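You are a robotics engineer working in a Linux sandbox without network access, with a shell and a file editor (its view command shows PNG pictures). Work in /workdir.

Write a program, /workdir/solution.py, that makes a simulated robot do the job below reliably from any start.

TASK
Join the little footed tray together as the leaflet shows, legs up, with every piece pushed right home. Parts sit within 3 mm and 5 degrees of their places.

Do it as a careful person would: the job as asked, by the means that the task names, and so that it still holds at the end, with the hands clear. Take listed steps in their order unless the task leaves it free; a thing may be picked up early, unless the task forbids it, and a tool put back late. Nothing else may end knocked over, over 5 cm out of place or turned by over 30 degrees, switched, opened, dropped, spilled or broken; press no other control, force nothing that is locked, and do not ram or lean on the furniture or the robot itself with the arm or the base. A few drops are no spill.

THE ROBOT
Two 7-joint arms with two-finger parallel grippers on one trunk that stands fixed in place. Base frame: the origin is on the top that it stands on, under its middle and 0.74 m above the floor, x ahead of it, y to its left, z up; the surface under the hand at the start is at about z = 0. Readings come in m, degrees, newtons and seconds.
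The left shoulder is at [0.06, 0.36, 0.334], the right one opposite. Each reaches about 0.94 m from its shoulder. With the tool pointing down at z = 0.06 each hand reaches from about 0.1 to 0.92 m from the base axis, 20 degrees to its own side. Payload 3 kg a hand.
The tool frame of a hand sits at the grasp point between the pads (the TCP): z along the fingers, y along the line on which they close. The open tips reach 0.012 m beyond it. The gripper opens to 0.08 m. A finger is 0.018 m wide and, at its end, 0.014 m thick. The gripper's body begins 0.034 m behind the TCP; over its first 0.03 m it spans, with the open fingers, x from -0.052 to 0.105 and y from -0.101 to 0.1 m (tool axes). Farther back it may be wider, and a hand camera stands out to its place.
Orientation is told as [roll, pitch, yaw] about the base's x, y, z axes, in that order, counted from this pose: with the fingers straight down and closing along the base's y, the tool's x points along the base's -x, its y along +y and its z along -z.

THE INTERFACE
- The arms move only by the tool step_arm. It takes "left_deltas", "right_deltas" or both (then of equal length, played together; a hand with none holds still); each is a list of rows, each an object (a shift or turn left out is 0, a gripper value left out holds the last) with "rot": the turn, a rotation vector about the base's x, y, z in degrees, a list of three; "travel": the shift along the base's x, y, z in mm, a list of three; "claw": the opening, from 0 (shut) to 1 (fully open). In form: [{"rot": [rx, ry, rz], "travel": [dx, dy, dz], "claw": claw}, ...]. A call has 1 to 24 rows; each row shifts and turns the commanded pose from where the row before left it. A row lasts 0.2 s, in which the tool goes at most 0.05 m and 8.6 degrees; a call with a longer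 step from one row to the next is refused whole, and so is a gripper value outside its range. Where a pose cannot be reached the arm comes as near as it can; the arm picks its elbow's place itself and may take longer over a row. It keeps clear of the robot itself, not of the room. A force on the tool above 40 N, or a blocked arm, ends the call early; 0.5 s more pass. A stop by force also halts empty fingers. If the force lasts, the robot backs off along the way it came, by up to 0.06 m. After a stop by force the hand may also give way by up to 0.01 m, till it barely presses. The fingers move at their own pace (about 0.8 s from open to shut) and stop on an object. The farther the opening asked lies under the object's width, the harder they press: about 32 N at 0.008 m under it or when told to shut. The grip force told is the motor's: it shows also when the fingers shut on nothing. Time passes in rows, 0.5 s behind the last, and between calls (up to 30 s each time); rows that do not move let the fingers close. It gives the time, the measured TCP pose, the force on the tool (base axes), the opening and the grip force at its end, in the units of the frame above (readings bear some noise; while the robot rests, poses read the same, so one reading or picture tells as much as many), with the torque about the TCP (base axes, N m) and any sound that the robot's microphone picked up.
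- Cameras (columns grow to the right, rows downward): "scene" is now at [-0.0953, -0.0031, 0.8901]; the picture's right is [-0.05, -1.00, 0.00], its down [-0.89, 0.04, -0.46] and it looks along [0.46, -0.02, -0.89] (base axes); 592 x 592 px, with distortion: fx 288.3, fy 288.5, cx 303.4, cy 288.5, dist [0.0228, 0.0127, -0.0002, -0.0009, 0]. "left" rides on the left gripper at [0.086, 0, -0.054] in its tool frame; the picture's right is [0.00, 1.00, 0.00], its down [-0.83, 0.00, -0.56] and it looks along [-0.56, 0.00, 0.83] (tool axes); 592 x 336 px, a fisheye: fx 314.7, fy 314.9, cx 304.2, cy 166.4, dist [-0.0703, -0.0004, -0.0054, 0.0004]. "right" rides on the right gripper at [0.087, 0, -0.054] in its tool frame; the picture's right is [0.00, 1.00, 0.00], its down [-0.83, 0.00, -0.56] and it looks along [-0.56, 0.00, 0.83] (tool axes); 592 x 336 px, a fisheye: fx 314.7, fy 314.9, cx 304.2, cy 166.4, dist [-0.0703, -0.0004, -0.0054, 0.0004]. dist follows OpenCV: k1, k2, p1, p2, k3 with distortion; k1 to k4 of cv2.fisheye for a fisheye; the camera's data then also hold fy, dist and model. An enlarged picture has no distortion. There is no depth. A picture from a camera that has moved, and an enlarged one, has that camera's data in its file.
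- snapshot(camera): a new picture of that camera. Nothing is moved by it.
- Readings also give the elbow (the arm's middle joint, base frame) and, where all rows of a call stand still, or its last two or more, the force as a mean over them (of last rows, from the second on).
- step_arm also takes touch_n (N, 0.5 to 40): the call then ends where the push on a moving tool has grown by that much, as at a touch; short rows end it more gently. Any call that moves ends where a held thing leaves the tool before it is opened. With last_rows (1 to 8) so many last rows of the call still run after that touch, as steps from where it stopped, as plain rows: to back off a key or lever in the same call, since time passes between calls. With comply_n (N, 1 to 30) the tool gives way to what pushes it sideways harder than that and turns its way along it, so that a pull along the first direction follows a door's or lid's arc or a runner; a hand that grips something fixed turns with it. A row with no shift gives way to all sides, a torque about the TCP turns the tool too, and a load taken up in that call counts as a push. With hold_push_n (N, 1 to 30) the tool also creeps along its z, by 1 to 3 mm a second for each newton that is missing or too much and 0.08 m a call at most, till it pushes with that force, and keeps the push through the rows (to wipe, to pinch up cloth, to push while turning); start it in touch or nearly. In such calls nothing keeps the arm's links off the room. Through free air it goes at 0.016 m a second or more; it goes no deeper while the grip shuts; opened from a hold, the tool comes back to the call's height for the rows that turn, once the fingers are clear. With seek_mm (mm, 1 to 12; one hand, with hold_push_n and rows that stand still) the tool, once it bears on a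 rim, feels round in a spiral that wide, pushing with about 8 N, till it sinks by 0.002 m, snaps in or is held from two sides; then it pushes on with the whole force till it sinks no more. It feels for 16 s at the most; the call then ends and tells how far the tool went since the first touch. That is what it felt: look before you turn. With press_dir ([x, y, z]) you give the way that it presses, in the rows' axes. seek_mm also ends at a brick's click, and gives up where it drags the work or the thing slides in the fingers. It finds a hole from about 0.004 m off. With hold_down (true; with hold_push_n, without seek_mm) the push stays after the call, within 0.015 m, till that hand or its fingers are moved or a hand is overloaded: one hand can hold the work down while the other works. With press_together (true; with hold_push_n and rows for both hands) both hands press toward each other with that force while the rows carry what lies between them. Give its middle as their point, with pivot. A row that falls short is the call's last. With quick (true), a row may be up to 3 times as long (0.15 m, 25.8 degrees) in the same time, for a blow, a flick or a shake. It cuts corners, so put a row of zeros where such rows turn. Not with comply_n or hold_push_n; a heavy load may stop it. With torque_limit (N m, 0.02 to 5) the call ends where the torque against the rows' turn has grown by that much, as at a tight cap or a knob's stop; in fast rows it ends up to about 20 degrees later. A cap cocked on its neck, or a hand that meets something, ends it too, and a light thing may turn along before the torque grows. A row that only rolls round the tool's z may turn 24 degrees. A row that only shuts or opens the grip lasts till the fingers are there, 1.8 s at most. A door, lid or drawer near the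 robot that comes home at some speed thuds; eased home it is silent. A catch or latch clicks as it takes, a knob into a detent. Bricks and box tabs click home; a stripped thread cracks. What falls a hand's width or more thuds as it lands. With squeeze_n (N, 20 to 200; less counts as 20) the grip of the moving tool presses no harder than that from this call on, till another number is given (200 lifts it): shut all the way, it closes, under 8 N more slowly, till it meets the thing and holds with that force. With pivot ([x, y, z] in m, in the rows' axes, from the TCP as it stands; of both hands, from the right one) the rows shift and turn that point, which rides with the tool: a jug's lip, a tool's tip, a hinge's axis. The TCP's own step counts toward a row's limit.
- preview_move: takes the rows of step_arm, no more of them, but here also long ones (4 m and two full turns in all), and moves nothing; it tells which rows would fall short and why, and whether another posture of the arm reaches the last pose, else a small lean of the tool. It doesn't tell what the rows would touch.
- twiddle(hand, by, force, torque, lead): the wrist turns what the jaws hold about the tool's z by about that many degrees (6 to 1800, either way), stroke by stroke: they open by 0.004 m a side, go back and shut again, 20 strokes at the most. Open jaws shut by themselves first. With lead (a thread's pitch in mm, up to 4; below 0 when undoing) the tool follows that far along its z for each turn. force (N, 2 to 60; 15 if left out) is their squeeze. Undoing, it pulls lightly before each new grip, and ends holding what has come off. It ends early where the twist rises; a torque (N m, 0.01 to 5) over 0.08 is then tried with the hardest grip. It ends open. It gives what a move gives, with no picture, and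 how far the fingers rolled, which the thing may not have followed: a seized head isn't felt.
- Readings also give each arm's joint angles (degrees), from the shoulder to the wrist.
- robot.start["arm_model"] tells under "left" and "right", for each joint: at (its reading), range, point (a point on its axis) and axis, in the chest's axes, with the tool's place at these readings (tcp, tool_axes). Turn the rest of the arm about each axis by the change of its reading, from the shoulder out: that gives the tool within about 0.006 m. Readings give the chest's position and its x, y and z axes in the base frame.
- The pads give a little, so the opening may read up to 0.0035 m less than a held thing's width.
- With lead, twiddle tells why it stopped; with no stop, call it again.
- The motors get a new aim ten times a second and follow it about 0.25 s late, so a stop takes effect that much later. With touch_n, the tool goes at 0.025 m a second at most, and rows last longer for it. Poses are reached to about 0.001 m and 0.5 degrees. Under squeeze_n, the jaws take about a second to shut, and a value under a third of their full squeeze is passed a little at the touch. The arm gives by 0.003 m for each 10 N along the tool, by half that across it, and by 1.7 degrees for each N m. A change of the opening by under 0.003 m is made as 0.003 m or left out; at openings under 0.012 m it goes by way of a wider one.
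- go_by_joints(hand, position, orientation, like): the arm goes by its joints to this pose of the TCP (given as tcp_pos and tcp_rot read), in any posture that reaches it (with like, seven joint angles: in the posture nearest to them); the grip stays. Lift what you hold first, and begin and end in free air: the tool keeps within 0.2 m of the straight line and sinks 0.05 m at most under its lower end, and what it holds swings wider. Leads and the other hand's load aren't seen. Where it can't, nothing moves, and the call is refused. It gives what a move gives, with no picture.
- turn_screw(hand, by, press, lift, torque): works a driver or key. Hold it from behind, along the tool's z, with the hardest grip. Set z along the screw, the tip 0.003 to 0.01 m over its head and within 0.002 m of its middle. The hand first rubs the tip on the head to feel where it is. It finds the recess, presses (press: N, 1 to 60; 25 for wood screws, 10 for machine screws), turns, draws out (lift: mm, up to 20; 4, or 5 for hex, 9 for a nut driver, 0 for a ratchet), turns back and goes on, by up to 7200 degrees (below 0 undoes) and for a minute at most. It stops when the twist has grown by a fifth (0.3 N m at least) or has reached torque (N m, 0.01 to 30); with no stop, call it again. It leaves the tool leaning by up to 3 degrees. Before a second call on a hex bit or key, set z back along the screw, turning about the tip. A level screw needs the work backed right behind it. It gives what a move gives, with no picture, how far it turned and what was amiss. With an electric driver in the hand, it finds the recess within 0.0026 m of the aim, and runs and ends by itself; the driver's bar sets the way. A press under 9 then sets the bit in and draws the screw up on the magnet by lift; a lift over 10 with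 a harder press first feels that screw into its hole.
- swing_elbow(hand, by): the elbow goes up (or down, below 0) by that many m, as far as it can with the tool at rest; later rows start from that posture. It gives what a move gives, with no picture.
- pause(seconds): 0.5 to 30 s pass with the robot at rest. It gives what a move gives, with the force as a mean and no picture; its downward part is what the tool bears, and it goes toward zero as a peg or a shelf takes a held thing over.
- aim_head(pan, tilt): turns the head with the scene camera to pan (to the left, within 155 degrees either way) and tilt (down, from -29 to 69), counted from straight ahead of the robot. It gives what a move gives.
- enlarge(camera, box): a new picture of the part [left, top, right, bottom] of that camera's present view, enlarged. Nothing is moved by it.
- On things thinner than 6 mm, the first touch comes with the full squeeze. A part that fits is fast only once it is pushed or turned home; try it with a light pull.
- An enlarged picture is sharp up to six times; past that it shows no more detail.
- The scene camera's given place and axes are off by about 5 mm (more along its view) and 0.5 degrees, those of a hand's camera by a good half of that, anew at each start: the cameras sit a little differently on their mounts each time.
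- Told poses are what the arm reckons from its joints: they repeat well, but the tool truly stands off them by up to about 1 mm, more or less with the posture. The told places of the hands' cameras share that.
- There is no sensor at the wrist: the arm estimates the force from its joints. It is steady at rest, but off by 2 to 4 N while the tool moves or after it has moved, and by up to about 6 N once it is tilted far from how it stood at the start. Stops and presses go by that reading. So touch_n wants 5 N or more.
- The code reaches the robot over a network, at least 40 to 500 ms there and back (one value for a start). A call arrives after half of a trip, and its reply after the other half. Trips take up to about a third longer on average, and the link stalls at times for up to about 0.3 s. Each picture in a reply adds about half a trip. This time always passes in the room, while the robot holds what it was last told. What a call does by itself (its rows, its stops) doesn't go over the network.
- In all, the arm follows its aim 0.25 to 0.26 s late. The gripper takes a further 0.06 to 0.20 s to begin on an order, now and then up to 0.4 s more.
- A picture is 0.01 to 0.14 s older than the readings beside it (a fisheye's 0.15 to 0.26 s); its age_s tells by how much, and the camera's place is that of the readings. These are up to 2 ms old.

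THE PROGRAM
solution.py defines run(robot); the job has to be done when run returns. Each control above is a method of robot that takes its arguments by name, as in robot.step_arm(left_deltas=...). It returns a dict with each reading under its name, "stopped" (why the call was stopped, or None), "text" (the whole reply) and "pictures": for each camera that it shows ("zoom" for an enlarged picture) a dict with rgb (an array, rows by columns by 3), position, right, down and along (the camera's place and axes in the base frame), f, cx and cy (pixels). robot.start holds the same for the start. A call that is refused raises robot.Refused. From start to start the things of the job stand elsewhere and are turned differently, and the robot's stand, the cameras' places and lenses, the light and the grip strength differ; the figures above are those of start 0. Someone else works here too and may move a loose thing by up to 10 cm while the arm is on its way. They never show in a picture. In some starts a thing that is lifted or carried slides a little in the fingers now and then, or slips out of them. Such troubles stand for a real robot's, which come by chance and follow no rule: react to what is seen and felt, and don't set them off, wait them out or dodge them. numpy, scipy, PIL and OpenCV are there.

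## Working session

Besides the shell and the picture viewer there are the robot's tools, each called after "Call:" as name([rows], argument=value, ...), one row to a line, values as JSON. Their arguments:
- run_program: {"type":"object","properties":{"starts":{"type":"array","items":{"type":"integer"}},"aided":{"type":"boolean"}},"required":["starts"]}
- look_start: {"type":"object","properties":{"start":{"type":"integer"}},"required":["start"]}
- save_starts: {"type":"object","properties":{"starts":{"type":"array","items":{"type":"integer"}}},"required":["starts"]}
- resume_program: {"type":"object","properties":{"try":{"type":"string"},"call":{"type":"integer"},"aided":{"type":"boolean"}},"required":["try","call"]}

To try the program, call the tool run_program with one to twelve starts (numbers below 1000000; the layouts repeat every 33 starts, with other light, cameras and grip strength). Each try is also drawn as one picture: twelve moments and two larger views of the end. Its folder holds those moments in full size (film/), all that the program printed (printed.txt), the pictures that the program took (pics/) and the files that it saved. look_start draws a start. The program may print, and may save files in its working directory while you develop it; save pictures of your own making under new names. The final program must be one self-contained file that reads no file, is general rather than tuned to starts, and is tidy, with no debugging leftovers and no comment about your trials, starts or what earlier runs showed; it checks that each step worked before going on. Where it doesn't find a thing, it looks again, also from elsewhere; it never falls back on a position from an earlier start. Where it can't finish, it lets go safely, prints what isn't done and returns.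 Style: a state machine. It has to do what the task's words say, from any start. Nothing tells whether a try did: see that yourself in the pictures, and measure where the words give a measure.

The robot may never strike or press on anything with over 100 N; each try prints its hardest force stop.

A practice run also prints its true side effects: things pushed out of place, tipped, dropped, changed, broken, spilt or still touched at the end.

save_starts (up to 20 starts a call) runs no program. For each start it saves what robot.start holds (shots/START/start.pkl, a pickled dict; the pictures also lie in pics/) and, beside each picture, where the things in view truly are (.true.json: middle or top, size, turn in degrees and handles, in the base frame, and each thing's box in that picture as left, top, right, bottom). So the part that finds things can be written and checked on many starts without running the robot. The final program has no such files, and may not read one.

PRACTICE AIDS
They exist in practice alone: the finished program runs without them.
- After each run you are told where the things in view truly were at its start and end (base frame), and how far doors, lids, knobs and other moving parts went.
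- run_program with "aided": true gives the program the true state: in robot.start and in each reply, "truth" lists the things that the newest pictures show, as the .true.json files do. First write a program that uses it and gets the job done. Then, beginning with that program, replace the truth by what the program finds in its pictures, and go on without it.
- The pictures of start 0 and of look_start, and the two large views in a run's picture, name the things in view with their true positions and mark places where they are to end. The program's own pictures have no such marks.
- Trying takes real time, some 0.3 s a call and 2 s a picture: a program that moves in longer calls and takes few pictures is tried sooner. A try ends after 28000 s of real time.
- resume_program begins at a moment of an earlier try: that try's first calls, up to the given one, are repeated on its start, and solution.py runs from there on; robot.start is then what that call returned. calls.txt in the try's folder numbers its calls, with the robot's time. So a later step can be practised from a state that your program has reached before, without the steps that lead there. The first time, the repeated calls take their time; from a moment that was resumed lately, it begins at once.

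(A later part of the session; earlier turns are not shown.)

```bash
cd /workdir && cat src/a_geometry.py src/b_kinds.py
```

```text
"""Joins the little footed tray, legs up, in the order of its leaflet.

Lengths are in millimetres, angles in degrees and poses are 4x4 matrices in the base frame.
Every thing has a block model whose edges are fitted to the pictures; the same models keep the
hands clear. A state machine (class Assembler) takes the pieces one by one from look to check.
"""
import itertools
from collections import Counter, namedtuple
from contextlib import suppress
from functools import lru_cache

import cv2
import numpy as np
from numpy.linalg import inv as inverse
from scipy import ndimage
from scipy.optimize import linear_sum_assignment
from scipy.spatial import Delaunay
from scipy.spatial.transform import Rotation

# ---------------------------------------------------------------------------------------------
# Geometry
# ---------------------------------------------------------------------------------------------

X, Y, Z = np.eye(3)


def unit(vectors):
    return vectors / np.maximum(np.linalg.norm(vectors, axis=-1, keepdims=True), 1e-9)


def pose(position=(0, 0, 0), axes=np.eye(3)):
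    result = np.eye(4)
    result[:3, :3], result[:3, 3] = axes, position
    return result


def shift(x=0.0, y=0.0, z=0.0):
    return pose((x, y, z))


def motion(twist):
    """The pose for a shift (first three numbers) and a rotation vector (last three)."""
    return pose(twist[:3], Rotation.from_rotvec(twist[3:], degrees=True).as_matrix())


def turn(axis, angle):
    return motion(np.r_[0, 0, 0, np.asarray(axis) * angle])


def transform(frame, points):
    return points @ frame[:3, :3].T + frame[:3, 3]


def difference(start, end):
    """Shift and rotation vector, in base axes, that lead from one pose to the other."""
    rotation = Rotation.from_matrix(end[:3, :3] @ start[:3, :3].T)
    return np.r_[end[:3, 3] - start[:3, 3], rotation.as_rotvec(degrees=True)]


def displaced(frame, twist):
    """The pose after a shift and a rotation about its own origin, both in base axes."""
    return pose(frame[:3, 3] + twist[:3], motion(twist)[:3, :3] @ frame[:3, :3])


def apart(first, second):
    """Distance and angle between two poses."""
    return np.linalg.norm(difference(first, second).reshape(2, 3), axis=1)


def angle_between(first, second):
    return np.degrees(np.arccos(np.clip(unit(first) @ unit(second), -1, 1)))


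def swing(start, end):
    """The shortest rotation that takes one direction to the other."""
    return turn(unit(np.cross(start, end)), angle_between(start, end))


def heading(vector):
    return np.degrees(np.arctan2(vector[1], vector[0]))


def wrapped(angle, middle=0.0):
    return (angle - middle + 180) % 360 - 180 + middle


def levelled(frame):
    """The pose that stands flat on the table below the given one."""
    return shift(*frame[:2, 3]) @ turn(Z, heading(frame[:3, 0]))


def ramp(value, low, high):
    return np.clip((value - low) / (high - low), 0, 1)


# ---------------------------------------------------------------------------------------------
# Block models
# ---------------------------------------------------------------------------------------------

PLAIN, VAGUE, RED = 0.0, 0.5, 1.0  # how red a surface looks; the pieces are lacquered red


def block(length, width, bottom, top, x=0.0, y=0.0, tone=RED):
    return [x - length / 2, y - width / 2, bottom, x + length / 2, y + width / 2, top, tone]


def loop(corners):
    return list(zip(corners, corners[1:] + corners[:1]))


def rim(box, z):
    x0, y0, _, x1, y1 = box[:5]
    return loop([(x0, y0, z), (x1, y0, z), (x1, y1, z), (x0, y1, z)])


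def wireframe(box):
    bottom, top = rim(box, box[2]), rim(box, box[5])
    return bottom + top + [(low[0], high[0]) for low, high in zip(bottom, top)]


class Shape:
    """Axis-parallel blocks, and points along the lines that show as edges in a picture."""

    def __init__(self, blocks, lines=(), slack=1.0):
        self.blocks = np.array(blocks, float)
        self.low, self.high, self.tones = self.blocks[:, :3], self.blocks[:, 3:6], self.blocks[:, 6]
        self.bounds = self.low.min(0), self.high.max(0)
        self.middle = np.mean(self.bounds, 0)
        self.corners = np.array(list(itertools.product(*np.transpose(self.bounds))))
        self.lines = np.array(lines, float).reshape(-1, 2, 3)
        self.slack = slack  # how deep a line may lie within the blocks
        points, tangents = [], []
        for start, end in self.lines:
            count = int(np.clip(np.sqrt(np.linalg.norm(end - start)) * 1.5, 2, 22))
            points += [start + (end - start) * (k + 1) / (count + 1) for k in range(count)]
            tangents += [unit(end - start)] * count
        self.points, self.tangents = np.reshape(points, (-1, 3)), np.reshape(tangents, (-1, 3))


class Thing:
    def __init__(self, name, shape, where):
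        self.name, self.shape, self.pose = name, shape, where

    @property
    def middle(self):
        return transform(self.pose, self.shape.middle)


def move_together(things, where):
    """Puts the first thing at a pose; the others keep their places on it."""
    change = where @ inverse(things[0].pose)
    for thing in things:
        thing.pose = change @ thing.pose


def merged(things):
    """One shape, in the first thing's frame, for things that stand square to each other."""
    blocks, lines = [], []
    for thing in things:
        shape, where = thing.shape, inverse(things[0].pose) @ thing.pose
        ends = transform(where, shape.low), transform(where, shape.high)
        blocks.append(np.c_[np.minimum(*ends), np.maximum(*ends), shape.tones])
        lines.append(transform(where, shape.lines))
    return Shape(np.concatenate(blocks), np.concatenate(lines), slack=2.0)


def entry_depths(origin, rays, low, high):
    """Where each ray enters each block; infinite where it misses."""
    steps = 1 / np.where(np.abs(rays) < 1e-9, 1e-9, rays)
    near, far = 0.0, np.inf
    for axis in range(3):
        first = steps[:, axis, None] * (low[:, axis] - origin[axis])
        second = steps[:, axis, None] * (high[:, axis] - origin[axis])
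        near = np.maximum(near, np.minimum(first, second))
        far = np.minimum(far, np.maximum(first, second))
    return np.where(near < far, near, np.inf)


def cast(origin, rays, things):
    """Depth and tone of what each ray meets first."""
    depth, tone = np.full(len(rays), np.inf), np.full(len(rays), PLAIN)
    for thing in things:
        shape = thing.shape
        start, local = transform(inverse(thing.pose), origin), rays @ thing.pose[:3, :3]
        outer = entry_depths(start, local, shape.bounds[0][None], shape.bounds[1][None])[:, 0]
        index = np.flatnonzero(outer < depth)
        depths = entry_depths(start, local[index], shape.low, shape.high)
        nearer = depths.min(1) < depth[index]
        depth[index[nearer]] = depths.min(1)[nearer]
        tone[index[nearer]] = shape.tones[depths.argmin(1)[nearer]]
    return depth, tone


def within(points, things):
    """Which of the points lie inside a thing."""
    inside = np.zeros(points.shape[:-1], bool)
    for thing in things:
        shape, local = thing.shape, transform(inverse(thing.pose).astype(points.dtype), points)
        near = ((local > shape.bounds[0]) & (local < shape.bounds[1])).all(-1)
        inside[near] |= ((local[near, None] > shape.low) & (local[near, None] < shape.high)).all(-1).any(-1)
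    return inside


def clearance(shape, poses, things):
    """The least room between a shape, at any of the poses, and the things (separating axes)."""
    least = 100.0
    for thing in things:
        local = inverse(thing.pose) @ np.reshape(poses, (-1, 4, 4))
        corners = shape.corners @ local[:, :3, :3].transpose(0, 2, 1) + local[:, None, :3, 3]
        low, high = thing.shape.bounds
        local = local[np.maximum(corners.min(1) - high, low - corners.max(1)).max(1) < least]
        if not len(local):
            continue
        own = local[:, :3, :3].transpose(0, 2, 1)
        fixed = np.broadcast_to(np.eye(3), own.shape)
        crossed = unit(np.cross(own[:, :, None], fixed[:, None])).reshape(-1, 9, 3)
        axes = np.concatenate([own, fixed, crossed], 1).transpose(0, 2, 1)
        middles = (shape.low + shape.high) / 2 @ own + local[:, None, :3, 3]
        radii = (shape.high - shape.low) / 2 @ np.abs(own @ axes)
        other_middles = (thing.shape.low + thing.shape.high) / 2 @ axes
        other_radii = (thing.shape.high - thing.shape.low) / 2 @ np.abs(axes)
        gaps = np.abs((middles @ axes)[:, :, None] - other_middles[:, None])
        gaps -= radii[:, :, None] + other_radii[:, None]
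        usable = np.linalg.norm(axes, axis=1)[:, None, None] > 0.5
        least = min(least, np.where(usable, gaps, -np.inf).max(3).min())
    return least


# ---------------------------------------------------------------------------------------------
# The tray, its boards and its leaflet. A shape's origin is the middle of its underside.
# ---------------------------------------------------------------------------------------------

APRON_PROFILE = ((0, .12, .2, .31, .4, .49, .6, .75, .85, 1),
                 (33.3, 31.4, 29.2, 32.1, 33.4, 32.7, 30.6, 36.2, 38.5, 39.9))


def panel_shape():
    plate = block(269.7, 203.6, 0, 20)
    holes = [block(12.5, 12.5, 19, 20.05, x, y, VAGUE) for x in (-103, 103) for y in (-70, 70)]
    holes += [block(159.6, 8, 19, 20.05, 0, y, VAGUE) for y in (-70, 70)]
    holes += [block(8, 93.8, 19, 20.05, x, 0, VAGUE) for x in (-103, 103)]
    return Shape([plate] + holes, [line for box in [plate] + holes for line in rim(box, 20)])


def apron_shape(length):
    half = [(share * length / 2, height) for share, height in zip(*APRON_PROFILE)]
    top = [(-x, height) for x, height in half[:0:-1]] + half
    tongue = block(length - 24, 8, 0, 8, tone=PLAIN)
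    blocks = [block(x1 - x0, 8, 8, (z0 + z1) / 2, (x0 + x1) / 2)
              for (x0, z0), (x1, z1) in zip(top, top[1:])]
    lines = rim(tongue, 0)
    for y in (-4, 4):
        lines += loop([(-length / 2, y, 8.8)] + [(x, y, z) for x, z in top] + [(length / 2, y, 8.8)])
        lines += [((x, y, 0), (x, y, 8)) for x in (tongue[0], tongue[3])]
    for x in (-length / 2, length / 2):
        for z in (8.8, half[-1][1]):
            lines += [((x, -4, z), (x, 0, z)), ((x, 0, z), (x, 4, z))] * 2
    return Shape(blocks + [tongue], lines, slack=3.0)


def leg_shape():
    blocks = [block(12, 12, 0, 8, tone=PLAIN), block(21.2, 21.2, 8.6, 62.5), block(16, 16, 62.5, 106.8),
              block(10, 10, 106.8, 119.6, tone=PLAIN)]
    return Shape(blocks, [line for box in blocks for line in wireframe(box)])


def bar_shape(length, width, height, hole, spacing):
    bar = block(length, width, 0, height)
    holes = [block(hole, hole, -0.05, height + 0.05, x, 0, VAGUE) for x in (-spacing, spacing)]
    rims = [line for box in holes for z in (0, height) for line in rim(box, z)]
    return Shape([bar] + holes, wireframe(bar) + rims)


def board_shape():
    plate = block(269.7, 284.2, 0, 7.6, tone=PLAIN)
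    rests = [(8, 22, 16, 50, 116), (10, 37, 16, 71, 55), (26, 26, 18, 100, -2)]
    rests += [(12, 6.5, 17, x, y + cheek) for x, y in ((50, -55), (30, -112)) for cheek in (-7.75, 7.75)]
    blocks = [block(length, width, 8, top, side * x, y, PLAIN)
              for length, width, top, x, y in rests for side in (-1, 1)]
    return Shape([plate] + blocks, rim(plate, 7.6))


def leaflet_shape():
    plate = block(420, 193, 0, 4, tone=VAGUE)
    steps = np.linspace((-96.5, 2), (55, 263), 33)
    sheet = [[-210, y0 + 1, z0, 210, y1 + 3, z1, VAGUE] for (y0, z0), (y1, z1) in zip(steps, steps[1:])]
    edges = loop([(-210, -96.5, 2), (210, -96.5, 2), (210, 55, 263), (-210, 55, 263)])
    edges += [((-210, 96.5, 4), (210, 96.5, 4))] + [((x, -20, 4), (x, 96.5, 4)) for x in (-210, 210)]
    edges += [((x, 90, 4), (x, 50, 130)) for x in (-126, 126)]
    return Shape([plate] + sheet, edges, slack=400.0)


PANEL, BOARD, LEAFLET = panel_shape(), board_shape(), leaflet_shape()
TRAY_SPACE = Shape([block(262, 196, 20, 140)])

# A hold: the axis that the fingers close along, the point between them, the width there, and a
# cost. Long pieces are best held off their middle, so that the hand's camera sees their near end.
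Hold = namedtuple('Hold', 'axis point width cost')


class Kind:
    """One sort of piece: its shape, its places on the panel and how it may be held."""

    def __init__(self, name, shape, places, symmetries, holds, entry, shelf=(), long_axis=X):
        self.name, self.shape, self.places, self.symmetries = name, shape, places, symmetries
        self.holds = holds
        self.entry = entry  # how far above its place it first meets the joint
        self.bite = 0.62 * entry  # from this height down, the joint guides it
        self.shelf = shelf  # where such pieces are laid out on a board
        self.long_axis = long_axis
        self.footed = all(spin[2, 2] > 0 for spin in symmetries)  # it stands on a tongue or a tenon


def row_of_holds(axis, height, width, offsets):
    return [Hold(axis, np.array([side * x, 0, height]), width, 0.15 * rank + (x > 60))
            for rank, x in enumerate(offsets) for side in (-1, 1)]


def apron_holds(length, offsets):
    return row_of_holds(Y, 24.0, 8, offsets) + row_of_holds(Z, 16.5, 33, [0.2 * length])


def bar_holds(width, height, offsets):
    return row_of_holds(Y, height / 2, width, offsets) + row_of_holds(Z, height / 2, height, offsets)


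HALF_TURNS = [np.eye(4), turn(Z, 180)]
QUARTER_TURNS = [turn(Z, angle) for angle in (0, 90, 180, 270)]
CROSSWISE = turn(Z, 90)


def either_way_up(height):
    return HALF_TURNS + [spin @ shift(z=height) @ turn(X, 180) for spin in HALF_TURNS]


LONG_APRON = Kind('long apron', apron_shape(182.7), [shift(0, y, 12) for y in (-70, 70)], HALF_TURNS,
                  apron_holds(183, (14, 36, 72)), 8, [shift(0, -55, 8)])
SHORT_APRON = Kind('short apron', apron_shape(116.7), [shift(x, 0, 12) @ CROSSWISE for x in (-103, 103)],
                   HALF_TURNS, apron_holds(117, (2, 24, 36)), 8, [shift(0, -112, 8)])
LEG = Kind('leg', leg_shape(), [shift(x, y, 12) for x in (-103, 103) for y in (-70, 70)], QUARTER_TURNS,
           [Hold(axis, np.array([0, 0, z]), width, cost) for axis in (X, Y)
            for z, width, cost in ((95.0, 16, 0), (80.0, 16, 0.3), (40.0, 22, 0.5))],
           8, [shift(x, -2, 10) for x in (-100, 100)], long_axis=Z)
STRETCHER = Kind('stretcher', bar_shape(237.6, 26.7, 10.5, 17, 103), [shift(0, y, 75.6) for y in (-70, 70)],
                 either_way_up(10.5), bar_holds(26.7, 10.5, (40, 50, 60, 2, 85, 107)), 57, [shift(0, 55, 16.4)])
RUNNER = Kind('foot runner', bar_shape(189.6, 21.9, 13.8, 10.6, 70),
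              [shift(x, 0, 120.3) @ CROSSWISE for x in (-103, 103)],
              either_way_up(13.8), bar_holds(21.9, 13.8, (4, 18, 32, 46, 82)), 13)
LEAFLET_ORDER = (LONG_APRON, SHORT_APRON, LEG, STRETCHER, RUNNER)
RUNNER_REST = shift(0, 116, 16)  # a runner may have rolled off it
LOADED_BOARD = merged([Thing('board', BOARD, np.eye(4))]
                      + [Thing(kind.name, kind.shape, where) for kind in LEAFLET_ORDER for where in kind.shelf])


class Piece(Thing):
    def __init__(self, kind, where, lost=False):
        super().__init__(kind.name, kind.shape, where)
        self.kind, self.lost = kind, lost
        self.place = None  # its number among the kind's places, once it is joined
        self.failures = 0


# ---------------------------------------------------------------------------------------------
# The robot's own body
# ---------------------------------------------------------------------------------------------

FULL_OPENING = 80.0
FINGER_TIP = 12.0
TOOL_DOWN = pose(axes=np.diag([-1.0, 1.0, -1.0]))
HAND_CAMERA = np.array([86.0, 0.0, -54.0])
HAND_CAMERA_AXIS = np.array([-0.563, 0.0, 0.827])

PALM = Shape([block(46, 202, -105, -34, tone=VAGUE), block(64, 64, -110, -88, tone=VAGUE),
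              block(90, 90, -200, -106, tone=VAGUE), block(66, 160, -146, -106, 55, tone=VAGUE),
              block(36, 28, -81, -43, 93, tone=VAGUE), block(62, 16, -98, -63, 53, tone=VAGUE),
              block(32, 36, -79, -40, -38, tone=VAGUE)])
WRIST_CENTRE = np.array([88.0, 0.0, -207.0])
WRIST = Shape([block(200, 160, -290, -145, 55, tone=VAGUE), block(55, 130, -330, -190, 177, tone=VAGUE),
               block(55, 130, -380, -240, 232, tone=VAGUE)])  # its x points to the shoulder
UPPER_ARM, FOREARM = 327.0, 393.0
ELBOW = Shape([block(380, 180, -90, 90, tone=VAGUE)])  # of an arm that is stretched along x, with some spare


@lru_cache(maxsize=None)
def fingers_shape(gap):
    return Shape([block(18, thickness, top, bottom, 0, side * (gap + thickness) / 2, PLAIN)
                  for thickness, top, bottom in ((14, -12, FINGER_TIP), (21, -22, -12), (27, -34, -22))
                  for side in (-1, 1)])


@lru_cache(maxsize=None)
def pad_shapes(gap):
    """The parts of the two pads that have to lie on a piece for a sure hold."""
    return [Shape([block(10, 2, -12, FINGER_TIP - 4.5, 0, side * gap / 2)]) for side in (-1, 1)]


TABLE = Thing('table', Shape([block(4000, 4000, -100, 0, tone=PLAIN)]), np.eye(4))
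ARM_BASES = [(60, -360), (60, 360)]
TRUNK = Thing('trunk', Shape([block(130, 130, 0, 420, tone=VAGUE)]
                             + [block(230, 190, 0, 140, x - 40, y, VAGUE) for x, y in ARM_BASES]
                             + [block(150, 150, 140, 420, x, y, VAGUE) for x, y in ARM_BASES]), np.eye(4))
```

```bash
cd /workdir && cat src/e_arm.py
```

```text
# ---------------------------------------------------------------------------------------------
# The arms and cameras
# ---------------------------------------------------------------------------------------------

MAX_ROWS = 24
FAST, CARRY, GUARDED = 42.0, 30.0, 12.0  # mm for each row
PARK_HEIGHT = 420.0
UPRIGHT_JOINTS = [-17, 0, 128, 0, 70, 0]  # all but the first, at that height with the elbow upright
MAX_SWIVEL = 40.0
STICTION = np.array([0.55, 0.55, 0.55, 0.35, 0.35, 0.35])  # how far a free tool may rest off its aim


class Trouble(Exception):
    """A step did not work out."""


def lean(tools):
    """How far the tools point away from straight down."""
    return np.degrees(np.arccos(np.clip(-tools[..., 2, 2], -1, 1)))


def limb(start, end, thickness):
    length = np.linalg.norm(end - start)
    return Thing('arm', Shape([block(thickness, thickness, -50, length + 50, tone=VAGUE)]),
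                 shift(*start) @ swing(Z, end - start))


def line_between(start, end, step):
    """Poses along the straight way, at most a step and 8 degrees apart."""
    distance, angle = apart(start, end)
    count = int(max(distance / step, angle / 8)) + 1
    return [displaced(start, difference(start, end) * (k + 1) / count) for k in range(count)]


def rows_through(start, poses):
    steps = [difference(first, second) for first, second in zip([start] + poses, poses)]
    return [{'travel': step[:3].tolist(), 'rot': step[3:].tolist()} for step in steps]


class Arm:
    def __init__(self, rig, side):
        start = rig.robot.start
        self.rig, self.side, self.sign = rig, side, 1 if side == 'left' else -1
        self.shoulder = np.add(start['chest position'], start['arm_model'][side]['point'][0]) * 1000
        self.mount_error = np.zeros(6)
        self.held = self.hold = self.grip = None  # the piece in the fingers, how, and its pose in the tool frame
        self.read(start)
        self.aim = self.pose
        self.camera = (inverse(self.pose) @ camera_pose(start['pictures'][side]))[:3, 3]
        self.home = self.perch(58 * self.sign)

    def read(self, reply):
        axes = Rotation.from_euler('xyz', reply[f'{self.side}_tcp_rot'], degrees=True).as_matrix()
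        self.pose = pose(np.array(reply[f'{self.side}_tcp_pos']) * 1000, axes) @ TOOL_DOWN
        self.elbow = np.array(reply[f'{self.side}_elbow']) * 1000
        self.gap = reply[f'{self.side}_finger_gap'] * 1000
        self.load = -reply[f'{self.side}_force'][2]
        self.swivel = abs(reply[f'{self.side}_joint angles'][2])  # of the elbow, out of its upright plane
        if self.held:
            self.held.pose = self.pose @ self.grip

    def note_grip(self):
        self.grip = inverse(self.pose) @ self.held.pose

    @property
    def empty(self):
        return self.gap < 4.0

    @property
    def askew(self):
        """Whether the held piece is wedged between the fingers by its edges."""
        return self.gap > self.hold.width + 1.0

    @property
    def parked(self):
        return (apart(self.pose, self.home) < 5).all()

    # What the arm can reach, and the room it takes.

    def wrist_frames(self, tools):
        """The tool frames turned about their z so that x points to the shoulder."""
        frames = np.array(tools)
        frames[..., :3, 1] = unit(np.cross(frames[..., :3, 2], self.shoulder - frames[..., :3, 3]))
        frames[..., :3, 0] = np.cross(frames[..., :3, 1], frames[..., :3, 2])
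        return frames

    def strain(self, tools):
        """0 for a comfortable tool pose; about 1 where the arm comes to its limits."""
        tools = np.asarray(tools)
        wrists = self.wrist_frames(tools)
        stretch = np.linalg.norm((wrists @ np.r_[WRIST_CENTRE, 1])[..., :3] - self.shoulder, axis=-1)
        cosine, sine = ((tools[..., :3, 0] * wrists[..., :3, axis]).sum(-1) for axis in (0, 1))
        twist = wrapped(45 * self.sign - heading((cosine, sine)))
        to_own = np.linalg.norm(tools[..., :2, 3] - self.shoulder[:2], axis=-1)
        to_other = np.linalg.norm((tools @ np.r_[-120 * Z, 1])[..., :2] - self.shoulder[:2] * (1, -1), axis=-1)
        excess = [(stretch - 600) / 105, (340 - stretch) / 120, (255 - stretch) / 22, (380 - to_own) / 170,
                  (215 - to_other) / 25, (np.abs(twist) - 120) / 38, np.abs(twist) / 450, lean(tools) / 100]
        return (np.maximum(excess, 0) ** 2).sum(0)

    def elbow_frames(self, wrists):
        """Level frames at the elbow, if it stands upright, for a list of the wrist's frames."""
        spans = (wrists @ np.r_[WRIST_CENTRE, 1])[:, :3] - self.shoulder
        lengths, along = np.linalg.norm(spans, axis=1, keepdims=True), unit(spans)
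        ahead = np.clip((UPPER_ARM ** 2 - FOREARM ** 2 + lengths ** 2) / (2 * lengths), -UPPER_ARM, UPPER_ARM)
        elbows = self.shoulder + ahead * along + np.sqrt(UPPER_ARM ** 2 - ahead ** 2) * unit(Z - along * along[:, 2:])
        levels = unit(along * [1, 1, 0])
        return [pose(elbow, np.c_[level, np.cross(Z, level), Z]) for elbow, level in zip(elbows, levels)]

    def room(self, tools, things):
        """The least room around the hand, the wrist and the elbow at the tool poses; the arm minds the trunk itself."""
        foreign, wrists = [thing for thing in things if thing is not TRUNK], self.wrist_frames(tools)
        tall = [thing for thing in foreign if thing.shape is LEAFLET]
        return min(clearance(PALM, tools, things), clearance(WRIST, wrists, foreign),
                   clearance(ELBOW, self.elbow_frames(wrists), tall))

    def fingers(self):
        return Thing('fingers', fingers_shape(round(self.gap)), self.pose)

    def body(self):
        wrist = self.wrist_frames(self.pose)
        return [self.fingers(), Thing('palm', PALM, self.pose), Thing('wrist', WRIST, wrist),
                limb(self.shoulder, self.elbow, 140),
                limb(self.elbow, transform(wrist, WRIST_CENTRE), 130)]

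    # Ways. Long ones go round the shoulder, which keeps the last joint within its range.

    def polar(self, tool):
        """Radius, bearing and height of the tool, its lean (two numbers) and its twist."""
        offset = tool[:3, 3] - self.shoulder
        local = turn(Z, -heading(offset)) @ tool @ TOOL_DOWN
        tilt = swing(Z, local[:3, 2])
        twist = wrapped(heading(tilt[:3, :3].T @ local[:3, 0]), -45 * self.sign)
        return np.r_[np.linalg.norm(offset[:2]), heading(offset), tool[2, 3], difference(np.eye(4), tilt)[3:5], twist]

    def from_polar(self, values):
        radius, bearing, height, lean_x, lean_y, twist = values
        return (shift(*self.shoulder[:2]) @ turn(Z, bearing) @ shift(radius, 0, height)
                @ motion(np.array([0, 0, 0, lean_x, lean_y, 0])) @ turn(Z, twist) @ TOOL_DOWN)

    def perch(self, bearing):
        """A comfortable pose high above everything."""
        return self.from_polar([430, bearing, PARK_HEIGHT, 0, 0, 0])

    def way(self, start, stops, step):
        poses = []
        for end in stops:
            if (apart(start, end) < (170, 15)).all():
                poses += line_between(start, end, step)
            else:
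                first, last = self.polar(start), self.polar(end)
                change = last - first
                length = np.linalg.norm([change[0], np.radians(change[1]) * max(first[0], last[0]), change[2]])
                angle = abs(change[1] + change[5]) + np.linalg.norm(change[3:5])
                for share in np.linspace(0, 1, int(max(length / step, angle / 7.8)) + 2)[1:]:
                    poses += line_between(poses[-1] if poses else start, self.from_polar(first + change * share), 49)
            start = end
        return poses

    def reaches(self, stops):
        """Asks the robot whether the arm can go through these poses from where it stands."""
        ways = [self.way(start, [end], FAST) for start, end in zip([self.aim] + stops, stops)]
        stride = max(5, sum(map(len, ways)) // (MAX_ROWS - len(stops)) + 1)
        poses = [tool for way in ways for tool in way[::-stride][::-1]]
        try:
            reply = self.rig.robot.preview_move(**{f'{self.side}_deltas': rows_through(self.aim, poses)})
        except self.rig.robot.Refused:
            return False
        return 'fall short' not in reply['text']

    # Moving.

    def play(self, poses, opening=None, pressing=False, **options):
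        """Sends the tool through the poses; gives the reason if it was stopped, else None."""
        for first in range(0, len(poses), MAX_ROWS):
            part, start = poses[first:first + MAX_ROWS], self.aim
            rows = rows_through(start, part)
            if opening is not None:
                rows[0]['claw'] = float(np.clip(opening / FULL_OPENING, 0, 1))
            stopped = self.rig.call('step_arm', **{f'{self.side}_deltas': rows}, **options)['stopped']
            self.aim = part[-1]
            if not stopped and (apart(self.pose, self.aim) > (12, 6)).any():
                stopped = 'it fell short'
            if stopped:
                self.aim = min(line_between(start, part[-1], 0.2), key=lambda p: apart(p, self.pose).sum())
            if stopped or not pressing:
                self.aim = displaced(self.pose, np.clip(difference(self.pose, self.aim), -STICTION, STICTION))
            if stopped:
                return stopped
        return None

    def go(self, stops, opening=None, step=None):
        """A move through free air that ends at rest."""
        for _ in range(2):
            poses = self.way(self.aim, stops, step or (CARRY if self.held else FAST))
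            stopped = self.play(poses + poses[-1:] * 2, opening)
            if stopped:
                raise Trouble(f'the {self.side} arm was stopped: {stopped}')
            if (apart(self.pose, stops[-1]) < (2.0, 1.2)).all():
                return
            stops = stops[-1:]
        raise Trouble(f'the {self.side} arm fell short')

    def feel(self, goal, step=GUARDED, force=8.0, opening=None):
        """A slow straight move that ends at a touch; tells whether it was stopped."""
        return self.play(line_between(self.aim, goal, step), opening, touch_n=force) is not None

    def set_opening(self, opening):
        self.play([self.aim] * 2, opening)

    def straighten(self, perch):
        """Takes the arm to a perch by its joints, with the elbow upright; over many moves that wanders aside."""
        angles = Rotation.from_matrix((perch @ TOOL_DOWN)[:3, :3]).as_euler('xyz', degrees=True)
        self.rig.call('go_by_joints', hand=self.side, position=(perch[:3, 3] / 1000).tolist(),
                      orientation=angles.tolist(), like=[-self.sign * float(self.polar(perch)[1])] + UPRIGHT_JOINTS)
        self.aim = self.pose


class Rig:
    """The robot's controls, with both arms' readings kept up to date."""

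    def __init__(self, robot):
        self.robot = robot
        self.arms = [Arm(self, side) for side in ('left', 'right')]
        self.scene_error = np.zeros(6)
        self.thuds = 0
        self.lenses = dict(robot.start['pictures'])
        self.scene_pose = camera_pose(self.lenses['scene'])

    def call(self, control, **arguments):
        try:
            reply = getattr(self.robot, control)(**arguments)
        except self.robot.Refused as refusal:
            raise Trouble(f'{control} was refused: {refusal}') from refusal
        if 'left_tcp_pos' in reply:
            for arm in self.arms:
                arm.read(reply)
        self.thuds += 'thud' in reply['text']
        return reply

    def other(self, arm):
        return self.arms[arm is self.arms[0]]

    def picture(self, camera, box=None):
        if box is None:
            return self.call('snapshot', camera=camera)['pictures'][camera]
        return self.call('enlarge', camera=camera, box=[int(n) for n in box])['pictures']['zoom']

    def hand_view(self, arm):
        """The enlarged middle of a hand camera's picture, once the arm is at rest."""
        height, width = self.lenses[arm.side]['rgb'].shape[:2]
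        box = [(width - height) / 2, 0, (width + height) / 2, height]
        self.call('pause', seconds=0.5)
        view = View(self.picture(arm.side, box), arm.mount_error, [arm.fingers(), TRUNK] + self.other(arm).body())
        view.told[:3, 3] = transform(arm.pose, arm.camera)  # keeps the camera rigid with the tool's reading
        return view

    def scene_view(self, point=None, radius=200.0):
        """The scene camera's whole picture, or the part around a point."""
        box, lens = None, self.lenses['scene']
        if point is not None:
            local, size = transform(inverse(self.scene_pose), point), lens['rgb'].shape[0]
            half = np.clip(lens['f'] * radius / local[2], size / 12, size / 2)
            middle = np.clip(local[:2] / local[2] * lens['f'] + (lens['cx'], lens['cy']), half, size - half)
            box = np.r_[middle - half, middle + half]
        return View(self.picture('scene', box), self.scene_error,
                    [TRUNK] + [part for arm in self.arms for part in arm.body()])
```

```bash
cd /workdir && cat src/f_plan.py
```

```text
# ---------------------------------------------------------------------------------------------
# Planning: which hand takes which piece, how, and where to
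# ---------------------------------------------------------------------------------------------

MAX_STRAIN = 3.0  # beyond it, the robot is not even asked whether it reaches a pose
SAFE_HEIGHT = 155.0  # of the tool: its fingers are then above every piece, wherever it stands
PALM_ROOM, FINGER_ROOM, TRAVEL_ROOM = 4.0, 1.2, 18.0
GRIP_SLACK = 2.2  # how much of that room a grip may lose by turning out other than planned
LOAD_ROOM = 30.0  # round a carried piece, which may slide in the fingers
HOME = 1.8  # how far above its place a piece may seem to be and still count as right home

Grasp = namedtuple('Grasp', 'cost tool hold opening')
Seat = namedtuple('Seat', 'place goal')  # the goal is the piece's pose in the panel's frame
Job = namedtuple('Job', 'arm piece grasp target place', defaults=(None, None))  # the target is a tool pose
Handover = namedtuple('Handover', 'where job')  # the piece's pose in the air; the taker's job from there
CELL = 5.0
GRID = np.stack(np.meshgrid(np.arange(0, 1000, CELL), np.arange(-900, 900, CELL), indexing='ij'), -1)
DICE = np.random.default_rng(0)


def up_to(count, items):
    return itertools.islice(items, count)


def raised(frame, height):
    return shift(z=max(height - frame[2, 3], 0)) @ frame


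def backed(tool, distance):
    return tool @ shift(z=-distance)


def retreat(tool):
    """The two stops on the hand's way back after letting go."""
    return [backed(tool, 35), shift(z=15) @ backed(tool, 65)]


def stand_off(tool):
    """Where the hand stops to look before it goes in along its own axis."""
    return backed(tool, np.clip((SAFE_HEIGHT - tool[2, 3]) / max(-tool[2, 2], 0.3), 70, 170))


def righted(kind, where, hold):
    """The pose of a piece that leans in its holder or its joint, once the fingers have stood it up."""
    closing = where[:3, :3] @ hold.axis
    if not kind.footed or where[2, 2] < 0.9 or hold.axis is Z:
        return where
    return pose(where[:3, 3], (swing(closing, closing * [1, 1, 0]) @ where)[:3, :3])


def squared(grip, hold, askew=False):
    """A piece's pose in the tool's frame, once the fingers have squared it up between them."""
    point, axis = transform(grip, hold.point), grip[:3, :3] @ hold.axis
    aligned = axis * [0, 1, 1] if askew else np.sign(axis[1]) * Y
    return shift(*point * [1, 0, 1]) @ swing(axis, aligned) @ shift(*-point) @ grip


def blinding(kind, where, tool):
    """Whether a grasp brings the piece so near to the hand's camera that it hides most of the view."""
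    lens = transform(inverse(where) @ tool, HAND_CAMERA)
    return np.linalg.norm(lens - np.clip(lens, *kind.shape.bounds)) < 30


def grasps(kind, where):
    """Ways to take a piece at this pose from above, whether or not there is room for them."""
    found = []
    for hold, sign in itertools.product(kind.holds, (1, -1)):
        frame = righted(kind, where, hold)
        closing = sign * frame[:3, :3] @ hold.axis
        slope = abs(90 - angle_between(closing, Z))
        if slope > 50:
            continue
        for ease in (0, 0.35, 0.7, 1) if slope > 4 else (0,):
            across = unit(closing * [1, 1, 1 - ease])
            down = unit(across * across[2] - Z)
            upright = pose(transform(frame, hold.point), np.c_[np.cross(across, down), across, down])
            end_unseen = hold.point[0] * (frame[:3, 0] @ upright[:3, 0]) < 0
            for pitch in (0, -15, 15, -30, 30, -45, 45, -58, 58):
                tool = upright @ turn(Y, pitch)
                cost = hold.cost + end_unseen + 1.5 * blinding(kind, frame, tool) + abs(pitch) / 150 + ease * slope / 30
                found.append(Grasp(cost, tool, hold, hold.width + 20))
    return found


def fitted_in(arm, grasp, piece, obstacles):
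    """The grasp as deep and as wide open as there is room for; None if there is none."""
    width, pinched = grasp.hold.width, Piece(piece.kind, righted(piece.kind, piece.pose, grasp.hold))
    near = [thing for thing in obstacles if clearance(fingers_shape(50), grasp.tool, [thing]) < 60]
    for tool in (backed(grasp.tool, distance) for distance in range(15)):
        if (clearance(fingers_shape(width), tool, near) < FINGER_ROOM
                or any(clearance(pad, tool, [pinched]) > -0.2 for pad in pad_shapes(width))):
            continue
        way_in = [backed(tool, distance) for distance in (0, 15, 35, 60, 100)]
        for spare in (20, 30, 13, 8):
            if clearance(fingers_shape(width + spare), way_in, near + [piece]) >= FINGER_ROOM:
                ways = way_in + [stand_off(tool)] + [shift(z=height) @ tool for height in (30, 70, 130)]
                if min(arm.room(ways, obstacles), arm.room(way_in, [piece])) < PALM_ROOM:
                    return None
                return grasp._replace(tool=tool, opening=width + spare)
    return None


def has_room(arm, tool, width, obstacles, slack=0.0):
    """Whether the hand can come down to this pose, open there and back off."""
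    way = [shift(z=height) @ tool for height in (0, 20, 45, 80, 130)] + retreat(tool)
    return (clearance(fingers_shape(round(width) + 14), way, obstacles) >= FINGER_ROOM - slack
            and arm.room(way, obstacles) >= PALM_ROOM - slack)


def lift_strain(arm, tools):
    """The strain at the tool poses, above them and behind them, whichever is most."""
    return arm.strain([tools, shift(z=110) @ tools, retreat(tools)[1]]).max(0)


def grip_of(job):
    """The piece's pose in the tool's frame, once it is grasped."""
    return squared(inverse(job.grasp.tool) @ job.piece.pose, job.grasp.hold)


def hesitation(piece):
    """A random cost that grows with the failures at a piece, so that other ways get their turn."""
    return piece.failures * DICE.uniform(0.1, 0.5)


def on_grid(values, points):
    """The values of a map over GRID under the points."""
    cells = np.clip(np.round((points[..., :2] - GRID[0, 0]) / CELL).astype(int), 0, np.array(values.shape) - 1)
    return values[cells[..., 0], cells[..., 1]]


def rest_poses(piece, grip, width):
    """A held piece lowered to the ground at the origin: on a face that the fingers leave free, or as it hangs."""
    hanging, length = TOOL_DOWN @ grip, piece.kind.long_axis
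    level = swing(piece.pose[:3, :3] @ length, piece.pose[:3, :3] @ length * [1, 1, 0]) @ piece.pose
    faces = [face for face in np.r_[np.eye(3), -np.eye(3)] if face @ length == 0 or face @ length * length[2] > 0]
    poses = [swing(hanging[:3, :3] @ face, Z) @ hanging for face in faces]
    for where in sorted(poses, key=lambda where: lean(where @ inverse(grip)))[:2] + [level]:
        corners = transform(where, piece.shape.corners)
        where = shift(*-corners.mean(0)[:2], -corners[:, 2].min()) @ where
        jutting = 2 * FINGER_ROOM - clearance(fingers_shape(round(width) + 14), where @ inverse(grip), [TABLE])
        if jutting < 16:
            yield shift(z=max(jutting, 0)) @ where


def fingertip_poses(thing):
    """Tool poses that set the shut fingertips on top of a thing, the most central and upright first."""
    frame, length = thing.pose @ lengthwise(thing), np.ptp(thing.shape.corners, axis=0).max()
    for share, pitch, yaw in itertools.product((0, -0.2, 0.2, -0.35, 0.35), (0, -25, 25), range(0, 360, 30)):
        above = transform(frame, share * length * X) + 200 * Z
        top = above - cast(above, -Z[None], [thing])[0][0] * Z
        if np.isfinite(top).all():
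            yield (shift(*top) @ turn(Z, heading(frame[:, 0]) + yaw) @ TOOL_DOWN @ turn(Y, pitch)
                   @ shift(9 * np.sign(pitch), 0, -FINGER_TIP))


def meeting_poses(giver, taker, giver_tool, taker_tool):
    """Poses in the air for a piece with two tools on it (given in its frame), easiest first."""
    wrists = [transform(tool, -200 * Z) for tool in (giver_tool, taker_tool)]
    up = unit(-giver_tool[:3, 2] - taker_tool[:3, 2])
    leftward = unit(np.cross(np.cross(up, (wrists[0] - wrists[1]) * giver.sign), up))
    frame = pose((giver_tool[:3, 3] + taker_tool[:3, 3]) / 2, np.c_[np.cross(leftward, up), leftward, up])
    poses = np.array([shift(x, y, z) @ turn(Z, yaw) @ inverse(frame) for x in (560, 480, 400) for y in (-90, 0, 90)
                      for z in (230, 280, 330) for yaw in (-25, 0, 25)])
    strains = np.maximum(giver.strain(poses @ giver_tool), taker.strain(poses @ taker_tool))
    return [poses[n] for n in np.argsort(strains + poses[:, 2, 3] / 2000) if strains[n] < 0.8]


def hands_part(giver_tool, giver_gap, taker_tool, taker_gap):
    """Whether two hands on one piece keep clear of each other, also on their ways in and out."""
    for tool, gap, other, other_gap in ((giver_tool, giver_gap, taker_tool, taker_gap),
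                                        (taker_tool, taker_gap, giver_tool, giver_gap)):
        way = [backed(tool, distance) for distance in (0, 20, 45, 80)]
        still = [Thing('palm', PALM, other), Thing('fingers', fingers_shape(round(other_gap)), other)]
        if min(clearance(shape, way, still) for shape in (PALM, fingers_shape(round(gap)))) < 6:
            return False
    return True


class Bench:
    """What is known to be where, and what follows from it for the hands."""

    def __init__(self):
        self.panel, self.boards, self.leaflet, self.pieces = None, [], None, []

    def things(self, *without):
        everything = [self.panel, self.leaflet] + self.boards + [p for p in self.pieces if not p.lost]
        return [thing for thing in everything if thing and thing not in without]

    def obstacles(self, *without):
        return self.things(*without) + [TRUNK, TABLE]

    def tray(self):
        return [self.panel] + [piece for piece in self.pieces if piece.place is not None]

    def stocked(self, board):
        """The board with the pieces that are still on their stands."""
        return [board] + [piece for piece in self.loose()
                          if any(coincide(piece, piece.pose, board.pose @ where, 4, 8) for where in piece.kind.shelf)]

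    def lost(self, kind=None):
        return [piece for piece in self.pieces if piece.lost and kind in (None, piece.kind)]

    def strays(self):
        """The loose pieces that lie on the tray."""
        space = Thing('tray', TRAY_SPACE, self.panel.pose)
        return [piece for piece in self.loose() if clearance(piece.shape, piece.pose, [space]) < 0]

    def loose(self, kind=None):
        return [p for p in self.pieces if p.place is None and not p.lost and kind in (None, p.kind)]

    def seats(self, kind):
        taken = [piece.place for piece in self.pieces if piece.kind is kind]
        return [Seat(place, where @ spin) for place, where in enumerate(kind.places) if place not in taken
                for spin in kind.symmetries]

    def vacancies(self, kind):
        """The poses of the free places and of the empty stands."""
        stands = [board.pose @ where for board in self.boards for where in kind.shelf]
        return ([self.panel.pose @ seat.goal for seat in self.seats(kind)[::len(kind.symmetries)]]
                + [where for where in stands if not any(coincide(p, p.pose, where) for p in self.loose(kind))])

    def next_kind(self):
        return next((kind for kind in LEAFLET_ORDER if self.seats(kind)), None)

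    def misfit(self, piece):
        """The seat nearest to where the piece is, and how far its worst corner is from there."""
        kind, local = piece.kind, inverse(self.panel.pose) @ piece.pose
        seats = [Seat(place, where @ spin) for place, where in enumerate(kind.places) for spin in kind.symmetries]
        errors = [transform(local, kind.shape.corners) - transform(seat.goal, kind.shape.corners) for seat in seats]
        best = int(np.argmin([np.linalg.norm(error, axis=1).max() for error in errors]))
        return seats[best], errors[best]

    def seat_of(self, piece, height, top=np.inf):
        """The seat that the piece is in: no corner (up to its own height top) is more than height above home."""
        seat, errors = self.misfit(piece)
        errors = errors[piece.shape.corners[:, 2] < top]
        inside = np.linalg.norm(errors[:, :2], axis=1).max() < 5.0 and -3.5 < errors[:, 2].max() < height
        return seat if inside and not piece.lost else None

    def joint_of(self, piece):
        """The seat in whose joint a piece of the present step sticks, be it askew or not right home."""
        return self.seat_of(piece, piece.kind.bite, top=15) if piece.kind is self.next_kind() else None

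    def book(self, piece, height=HOME):
        """Notes whether the piece is joined: that is, whether it sits right home in a place."""
        seat, piece.place = self.seat_of(piece, height), None
        if seat:
            piece.place, piece.pose = seat.place, self.panel.pose @ seat.goal

    def burdens(self, piece):
        """The other loose pieces that are in the way of lifting this one."""
        lifted = [shift(z=height) @ piece.pose for height in (6, 15, 30)]
        return [other for other in self.loose()
                if other is not piece and clearance(piece.shape, lifted, [other]) < -1.5]

    def blockers(self, arms, piece):
        """The loose pieces that lie on a piece, or else the fewest without which it could be taken."""
        near = [other for other in self.loose()
                if other is not piece and clearance(piece.shape, piece.pose, [other]) < 95]
        found = self.burdens(piece)
        for count in (1, 2, 3):
            if not found and any(self.takings(arms, [piece], *near)):
                groups = [group for group in itertools.combinations(near, count)
                          if any(self.takings(arms, [piece], *group))]
                found = [other for other in near if any(other in group for group in groups)]
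        return found

    def seat_strains(self, arm, kind, grips):
        """The free seats, the tool's pose at each for each grip, and the strain there."""
        seats = self.seats(kind)
        tools = self.panel.pose @ np.array([seat.goal for seat in seats]) @ inverse(grips)[:, None]
        return seats, tools, lift_strain(arm, tools)

    def placements(self, arm, piece, grip, width, preferred=None, slack=0.0):
        """The seats that a piece can be brought to with this grip, with the tool's pose there, best first."""
        seats, (tools,), (strains,) = self.seat_strains(arm, piece.kind, [grip])
        costs = strains + [0.6 * (seat.place != preferred) for seat in seats]
        others = [other for other in self.loose() if other is not piece]
        return ((seats[n], tools[n]) for n in np.argsort(costs)
                if strains[n] < MAX_STRAIN and has_room(arm, tools[n], width, self.obstacles(piece), slack)
                and clearance(piece.shape, [shift(z=z) @ tools[n] @ grip for z in (0, 30, 60)], others) > 2)

    def ranked_jobs(self, arms, pieces):
        """Jobs that take a piece to a place in one go, cheapest first, whether or not there is room."""
        options, table = [], np.full((len(pieces), len(pieces[0].kind.places)), 12.0)
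        for (row, piece), arm in itertools.product(enumerate(pieces), arms):
            ways = grasps(piece.kind, piece.pose)
            tools = np.array([grasp.tool for grasp in ways])
            seats, ends, strains = self.seat_strains(arm, piece.kind, inverse(tools) @ piece.pose)
            at_piece = lift_strain(arm, tools)[:, None]
            costs = strains + at_piece + np.array([[grasp.cost + hesitation(piece)] for grasp in ways])
            costs += np.linalg.norm(ends[..., :3, 3] - tools[:, None, :3, 3], axis=2) / 1000
            costs += np.abs(tools[:, None, :3, 0] - ends[..., :3, 0]).sum(2) / 30 + lean(ends) / 70
            for way, number in np.argwhere(np.maximum(strains, at_piece) < MAX_STRAIN):
                place = seats[number].place
                options.append((costs[way, number], row, place, arm, ways[way]))
                table[row, place] = min(table[row, place], costs[way, number])
        shares = set(zip(*linear_sum_assignment(table ** 2)))
        options.sort(key=lambda option: option[0] + 0.6 * (option[1:3] not in shares))
        jobs = {}
        for _, row, place, arm, grasp in options:
            jobs.setdefault((arm, id(grasp)), Job(arm, pieces[row], grasp, place=place))
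        return jobs.values()

    def feasible(self, jobs, *ignored):
        """Those of the jobs that the hand has room for, with their grasps fitted in."""
        for job in jobs:
            grasp = fitted_in(job.arm, job.grasp, job.piece, self.obstacles(job.piece, *ignored))
            if grasp:
                yield job._replace(grasp=grasp)

    def takings(self, arms, pieces, *ignored):
        """Jobs that just take one of the pieces up, easiest first."""
        options = []
        for arm, piece in itertools.product(arms, pieces):
            ways = grasps(piece.kind, piece.pose)
            strains = lift_strain(arm, np.array([grasp.tool for grasp in ways]))
            options += [(strain + grasp.cost + hesitation(piece), Job(arm, piece, grasp))
                        for strain, grasp in zip(strains, ways) if strain < MAX_STRAIN]
        return self.feasible((job for _, job in sorted(options, key=lambda option: option[0])), *ignored)

    def jobs(self, arms, pieces):
        """Ways to go on with one of the pieces, best first: straight to its seat, by way of the other
        hand, by laying it or its neighbour elsewhere, or by dragging it to where it can be taken."""
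        free = [piece for piece in pieces if not self.burdens(piece)]
        due = [piece for piece in free if piece.kind is self.next_kind()]
        for job in self.feasible(self.ranked_jobs(arms, due) if due else []):
            for _, tool in up_to(2, self.placements(job.arm, job.piece, grip_of(job), job.grasp.hold.width, job.place)):
                yield job._replace(target=tool)
        for job in up_to(40, self.takings(arms, due)):
            taker = arms[job.arm is arms[0]]
            for where, _ in up_to(1, self.handovers(job.arm, taker, job.piece, grip_of(job), job.grasp.hold.width)):
                yield job._replace(target=where @ inverse(grip_of(job)))
        yield from self.clearings(arms, free)
        for piece in pieces:
            yield from self.clearings(arms, [other for other in self.blockers(arms, piece) if not self.burdens(other)])
        for piece in pieces:
            yield from self.draggings(arms, piece)

    def handovers(self, giver, taker, piece, grip, width):
        """Ways to pass a piece to the other hand such that this one can bring it to a seat."""
        ways_up = {round(spin[2, 2]): spin for spin in piece.kind.symmetries}.values()
        ways = [grasp._replace(tool=inverse(spin) @ grasp.tool)
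                for spin in ways_up for grasp in grasps(piece.kind, spin)]
        _, tools, strains = self.seat_strains(taker, piece.kind, inverse([grasp.tool for grasp in ways]))
        costs = (strains + lean(tools) / 70).min(1) + [grasp.cost for grasp in ways]
        obstacles = self.obstacles(piece)
        for grasp in (ways[n] for n in np.argsort(costs) if strains[n].min() < strains.min() + 1.2):
            if (not hands_part(inverse(grip), width + 14, grasp.tool, grasp.opening)
                    or clearance(PALM, grasp.tool, [Thing('piece', piece.shape, np.eye(4))]) < PALM_ROOM):
                continue
            for seat, target in up_to(1, self.placements(taker, piece, inverse(grasp.tool), grasp.hold.width)):
                for where in meeting_poses(giver, taker, inverse(grip), grasp.tool):
                    hands = (giver, where @ inverse(grip)), (taker, where @ grasp.tool)
                    rooms = (arm.room([tool, backed(tool, 90)], obstacles) for arm, tool in hands)
                    if clearance(piece.shape, where, obstacles) > 1.5 * LOAD_ROOM and min(rooms) > TRAVEL_ROOM:
                        yield Handover(where, Job(taker, piece, grasp._replace(tool=hands[1][1]), target, seat.place))
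                        break

    def on_table(self, points):
        """Whether the points are surely over the table: between the things that stand on it."""
        feet = [transform(thing.pose, thing.shape.corners)[:, :2] for thing in self.things(*self.pieces)]
        return Delaunay(np.concatenate(feet + [ARM_BASES])).find_simplex(points[..., :2]) >= 0

    def ground(self, piece):
        """Maps over GRID: the height, the way to the next step or the table's rim, and that to tall things."""
        eye = 1e5 * Z
        rays = unit(np.c_[GRID.reshape(-1, 2), np.zeros(GRID.size // 2)] - eye)
        heights = (eye[2] + cast(eye, rays, self.obstacles(piece))[0] * rays[:, 2]).reshape(GRID.shape[:2])
        flat = self.on_table(GRID) & (heights < 9) & (ndimage.morphological_gradient(heights, 2) < 1)
        return heights, CELL * ndimage.distance_transform_edt(flat), CELL * ndimage.distance_transform_edt(heights < 45)

    def free_spots(self, arm, piece, grip, width):
        """Tool poses that lay a held piece in the open, on the table or on a board."""
        heights, margins, openness = self.ground(piece)
        points = np.r_[piece.shape.corners, inner_points(piece.shape, 40, DICE)]
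        for rest in rest_poses(piece, grip, width):
            spots = np.array([turn(Z, yaw) @ rest for yaw in range(0, 360, 10)])[DICE.integers(36, size=20000)]
            spots[:, :3, 3] += DICE.choice(np.dstack([GRID, heights])[margins > 12], len(spots))
            under = points @ spots[:, :3, :3].transpose(0, 2, 1) + spots[:, None, :3, 3]
            margin, tools = on_grid(margins, under).min(1), spots @ inverse(grip)
            costs = lift_strain(arm, tools) + np.linalg.norm(spots[:, :2, 3] - piece.middle[:2], axis=1) / 900
            costs -= np.minimum(margin, 35) / 50 + np.minimum(on_grid(openness, under).mean(1), 130) / 100
            for tool in tools[margin > 9][np.argsort(costs[margin > 9])[:250]]:
                if lift_strain(arm, tool) < MAX_STRAIN and has_room(arm, tool, width, self.obstacles(piece)):
                    yield tool

    def clearings(self, arms, pieces):
        """Jobs that lay one of the pieces elsewhere."""
        for job in up_to(10, self.takings(arms, pieces)):
            for tool in up_to(2, self.free_spots(job.arm, job.piece, grip_of(job), job.grasp.hold.width)):
                yield job._replace(target=tool)

    def carried_by(self, thing):
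        """The thing with all that is joined to it."""
        return self.tray() if thing is self.panel else [thing]

    def frees(self, arms, piece, thing, move):
        """Whether the piece could be taken after that move of a thing."""
        group, before = self.carried_by(thing), thing.pose
        move_together(group, move @ before)
        freed = any(self.takings(arms, [piece]))
        move_together(group, before)
        return freed

    def draggings(self, arms, piece):
        """Jobs that draw the piece or the tray along under the shut fingertips, till the piece can be taken."""
        for thing, distance in [(piece, 15), (piece, 30), (piece, 55), (piece, 80), (self.panel, 15), (self.panel, 30),
                                (piece, 120), (piece, 170)]:
            others = self.obstacles(*self.carried_by(thing))
            for bearing in heading((thing.pose @ lengthwise(thing))[:, 0]) + DICE.permutation(range(0, 360, 30)):
                move = shift(*turn(Z, bearing)[:3, 0] * distance)
                way = line_between(shift(z=3) @ thing.pose, shift(z=3) @ move @ thing.pose, 10)
                if (clearance(thing.shape, way, others) < 0 or not self.on_table(transform(move, thing.middle))
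                        or not self.frees(arms, piece, thing, move)):
                    continue
                for tool, arm in itertools.product(fingertip_poses(thing), arms):
                    stops = line_between(tool, move @ tool, 20)
                    if (lift_strain(arm, np.array([tool] + stops)).max() < 1.2
                            and has_room(arm, tool, 0, self.obstacles(thing))
                            and all(has_room(arm, stop, 0, others) for stop in stops)):
                        yield Job(arm, thing, Grasp(0, tool, None, 0), move @ tool)
                        break

    def viewpoints(self, arm, point, distance, count=3):
        """Tool poses from which the hand's camera sees a point, from directions far apart."""
        found = []
        for yaw in range(0, 360, 15):
            tool = shift(*point) @ turn(Z, yaw) @ TOOL_DOWN @ shift(*-(HAND_CAMERA + distance * HAND_CAMERA_AXIS))
            eye = transform(tool, HAND_CAMERA)
            walls = [thing for thing in (self.leaflet, TRUNK) if thing]
            if (arm.strain(tool) < 0.5 and cast(eye, unit(point - eye)[None], walls)[0][0] > distance
                    and min(arm.room([tool], self.obstacles()),
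                            clearance(fingers_shape(80), tool, self.obstacles())) > TRAVEL_ROOM):
                found.append(tool)
        found.sort(key=lambda tool: arm.polar(tool)[5])
        chosen = [found[int(n)] for n in np.unique(np.linspace(0, len(found) - 1, count).round())] if found else []
        ends = [abs(arm.polar(tool)[5] - arm.polar(arm.aim)[5]) for tool in chosen]
        return chosen[::-1] if chosen and ends[-1] < ends[0] else chosen
```

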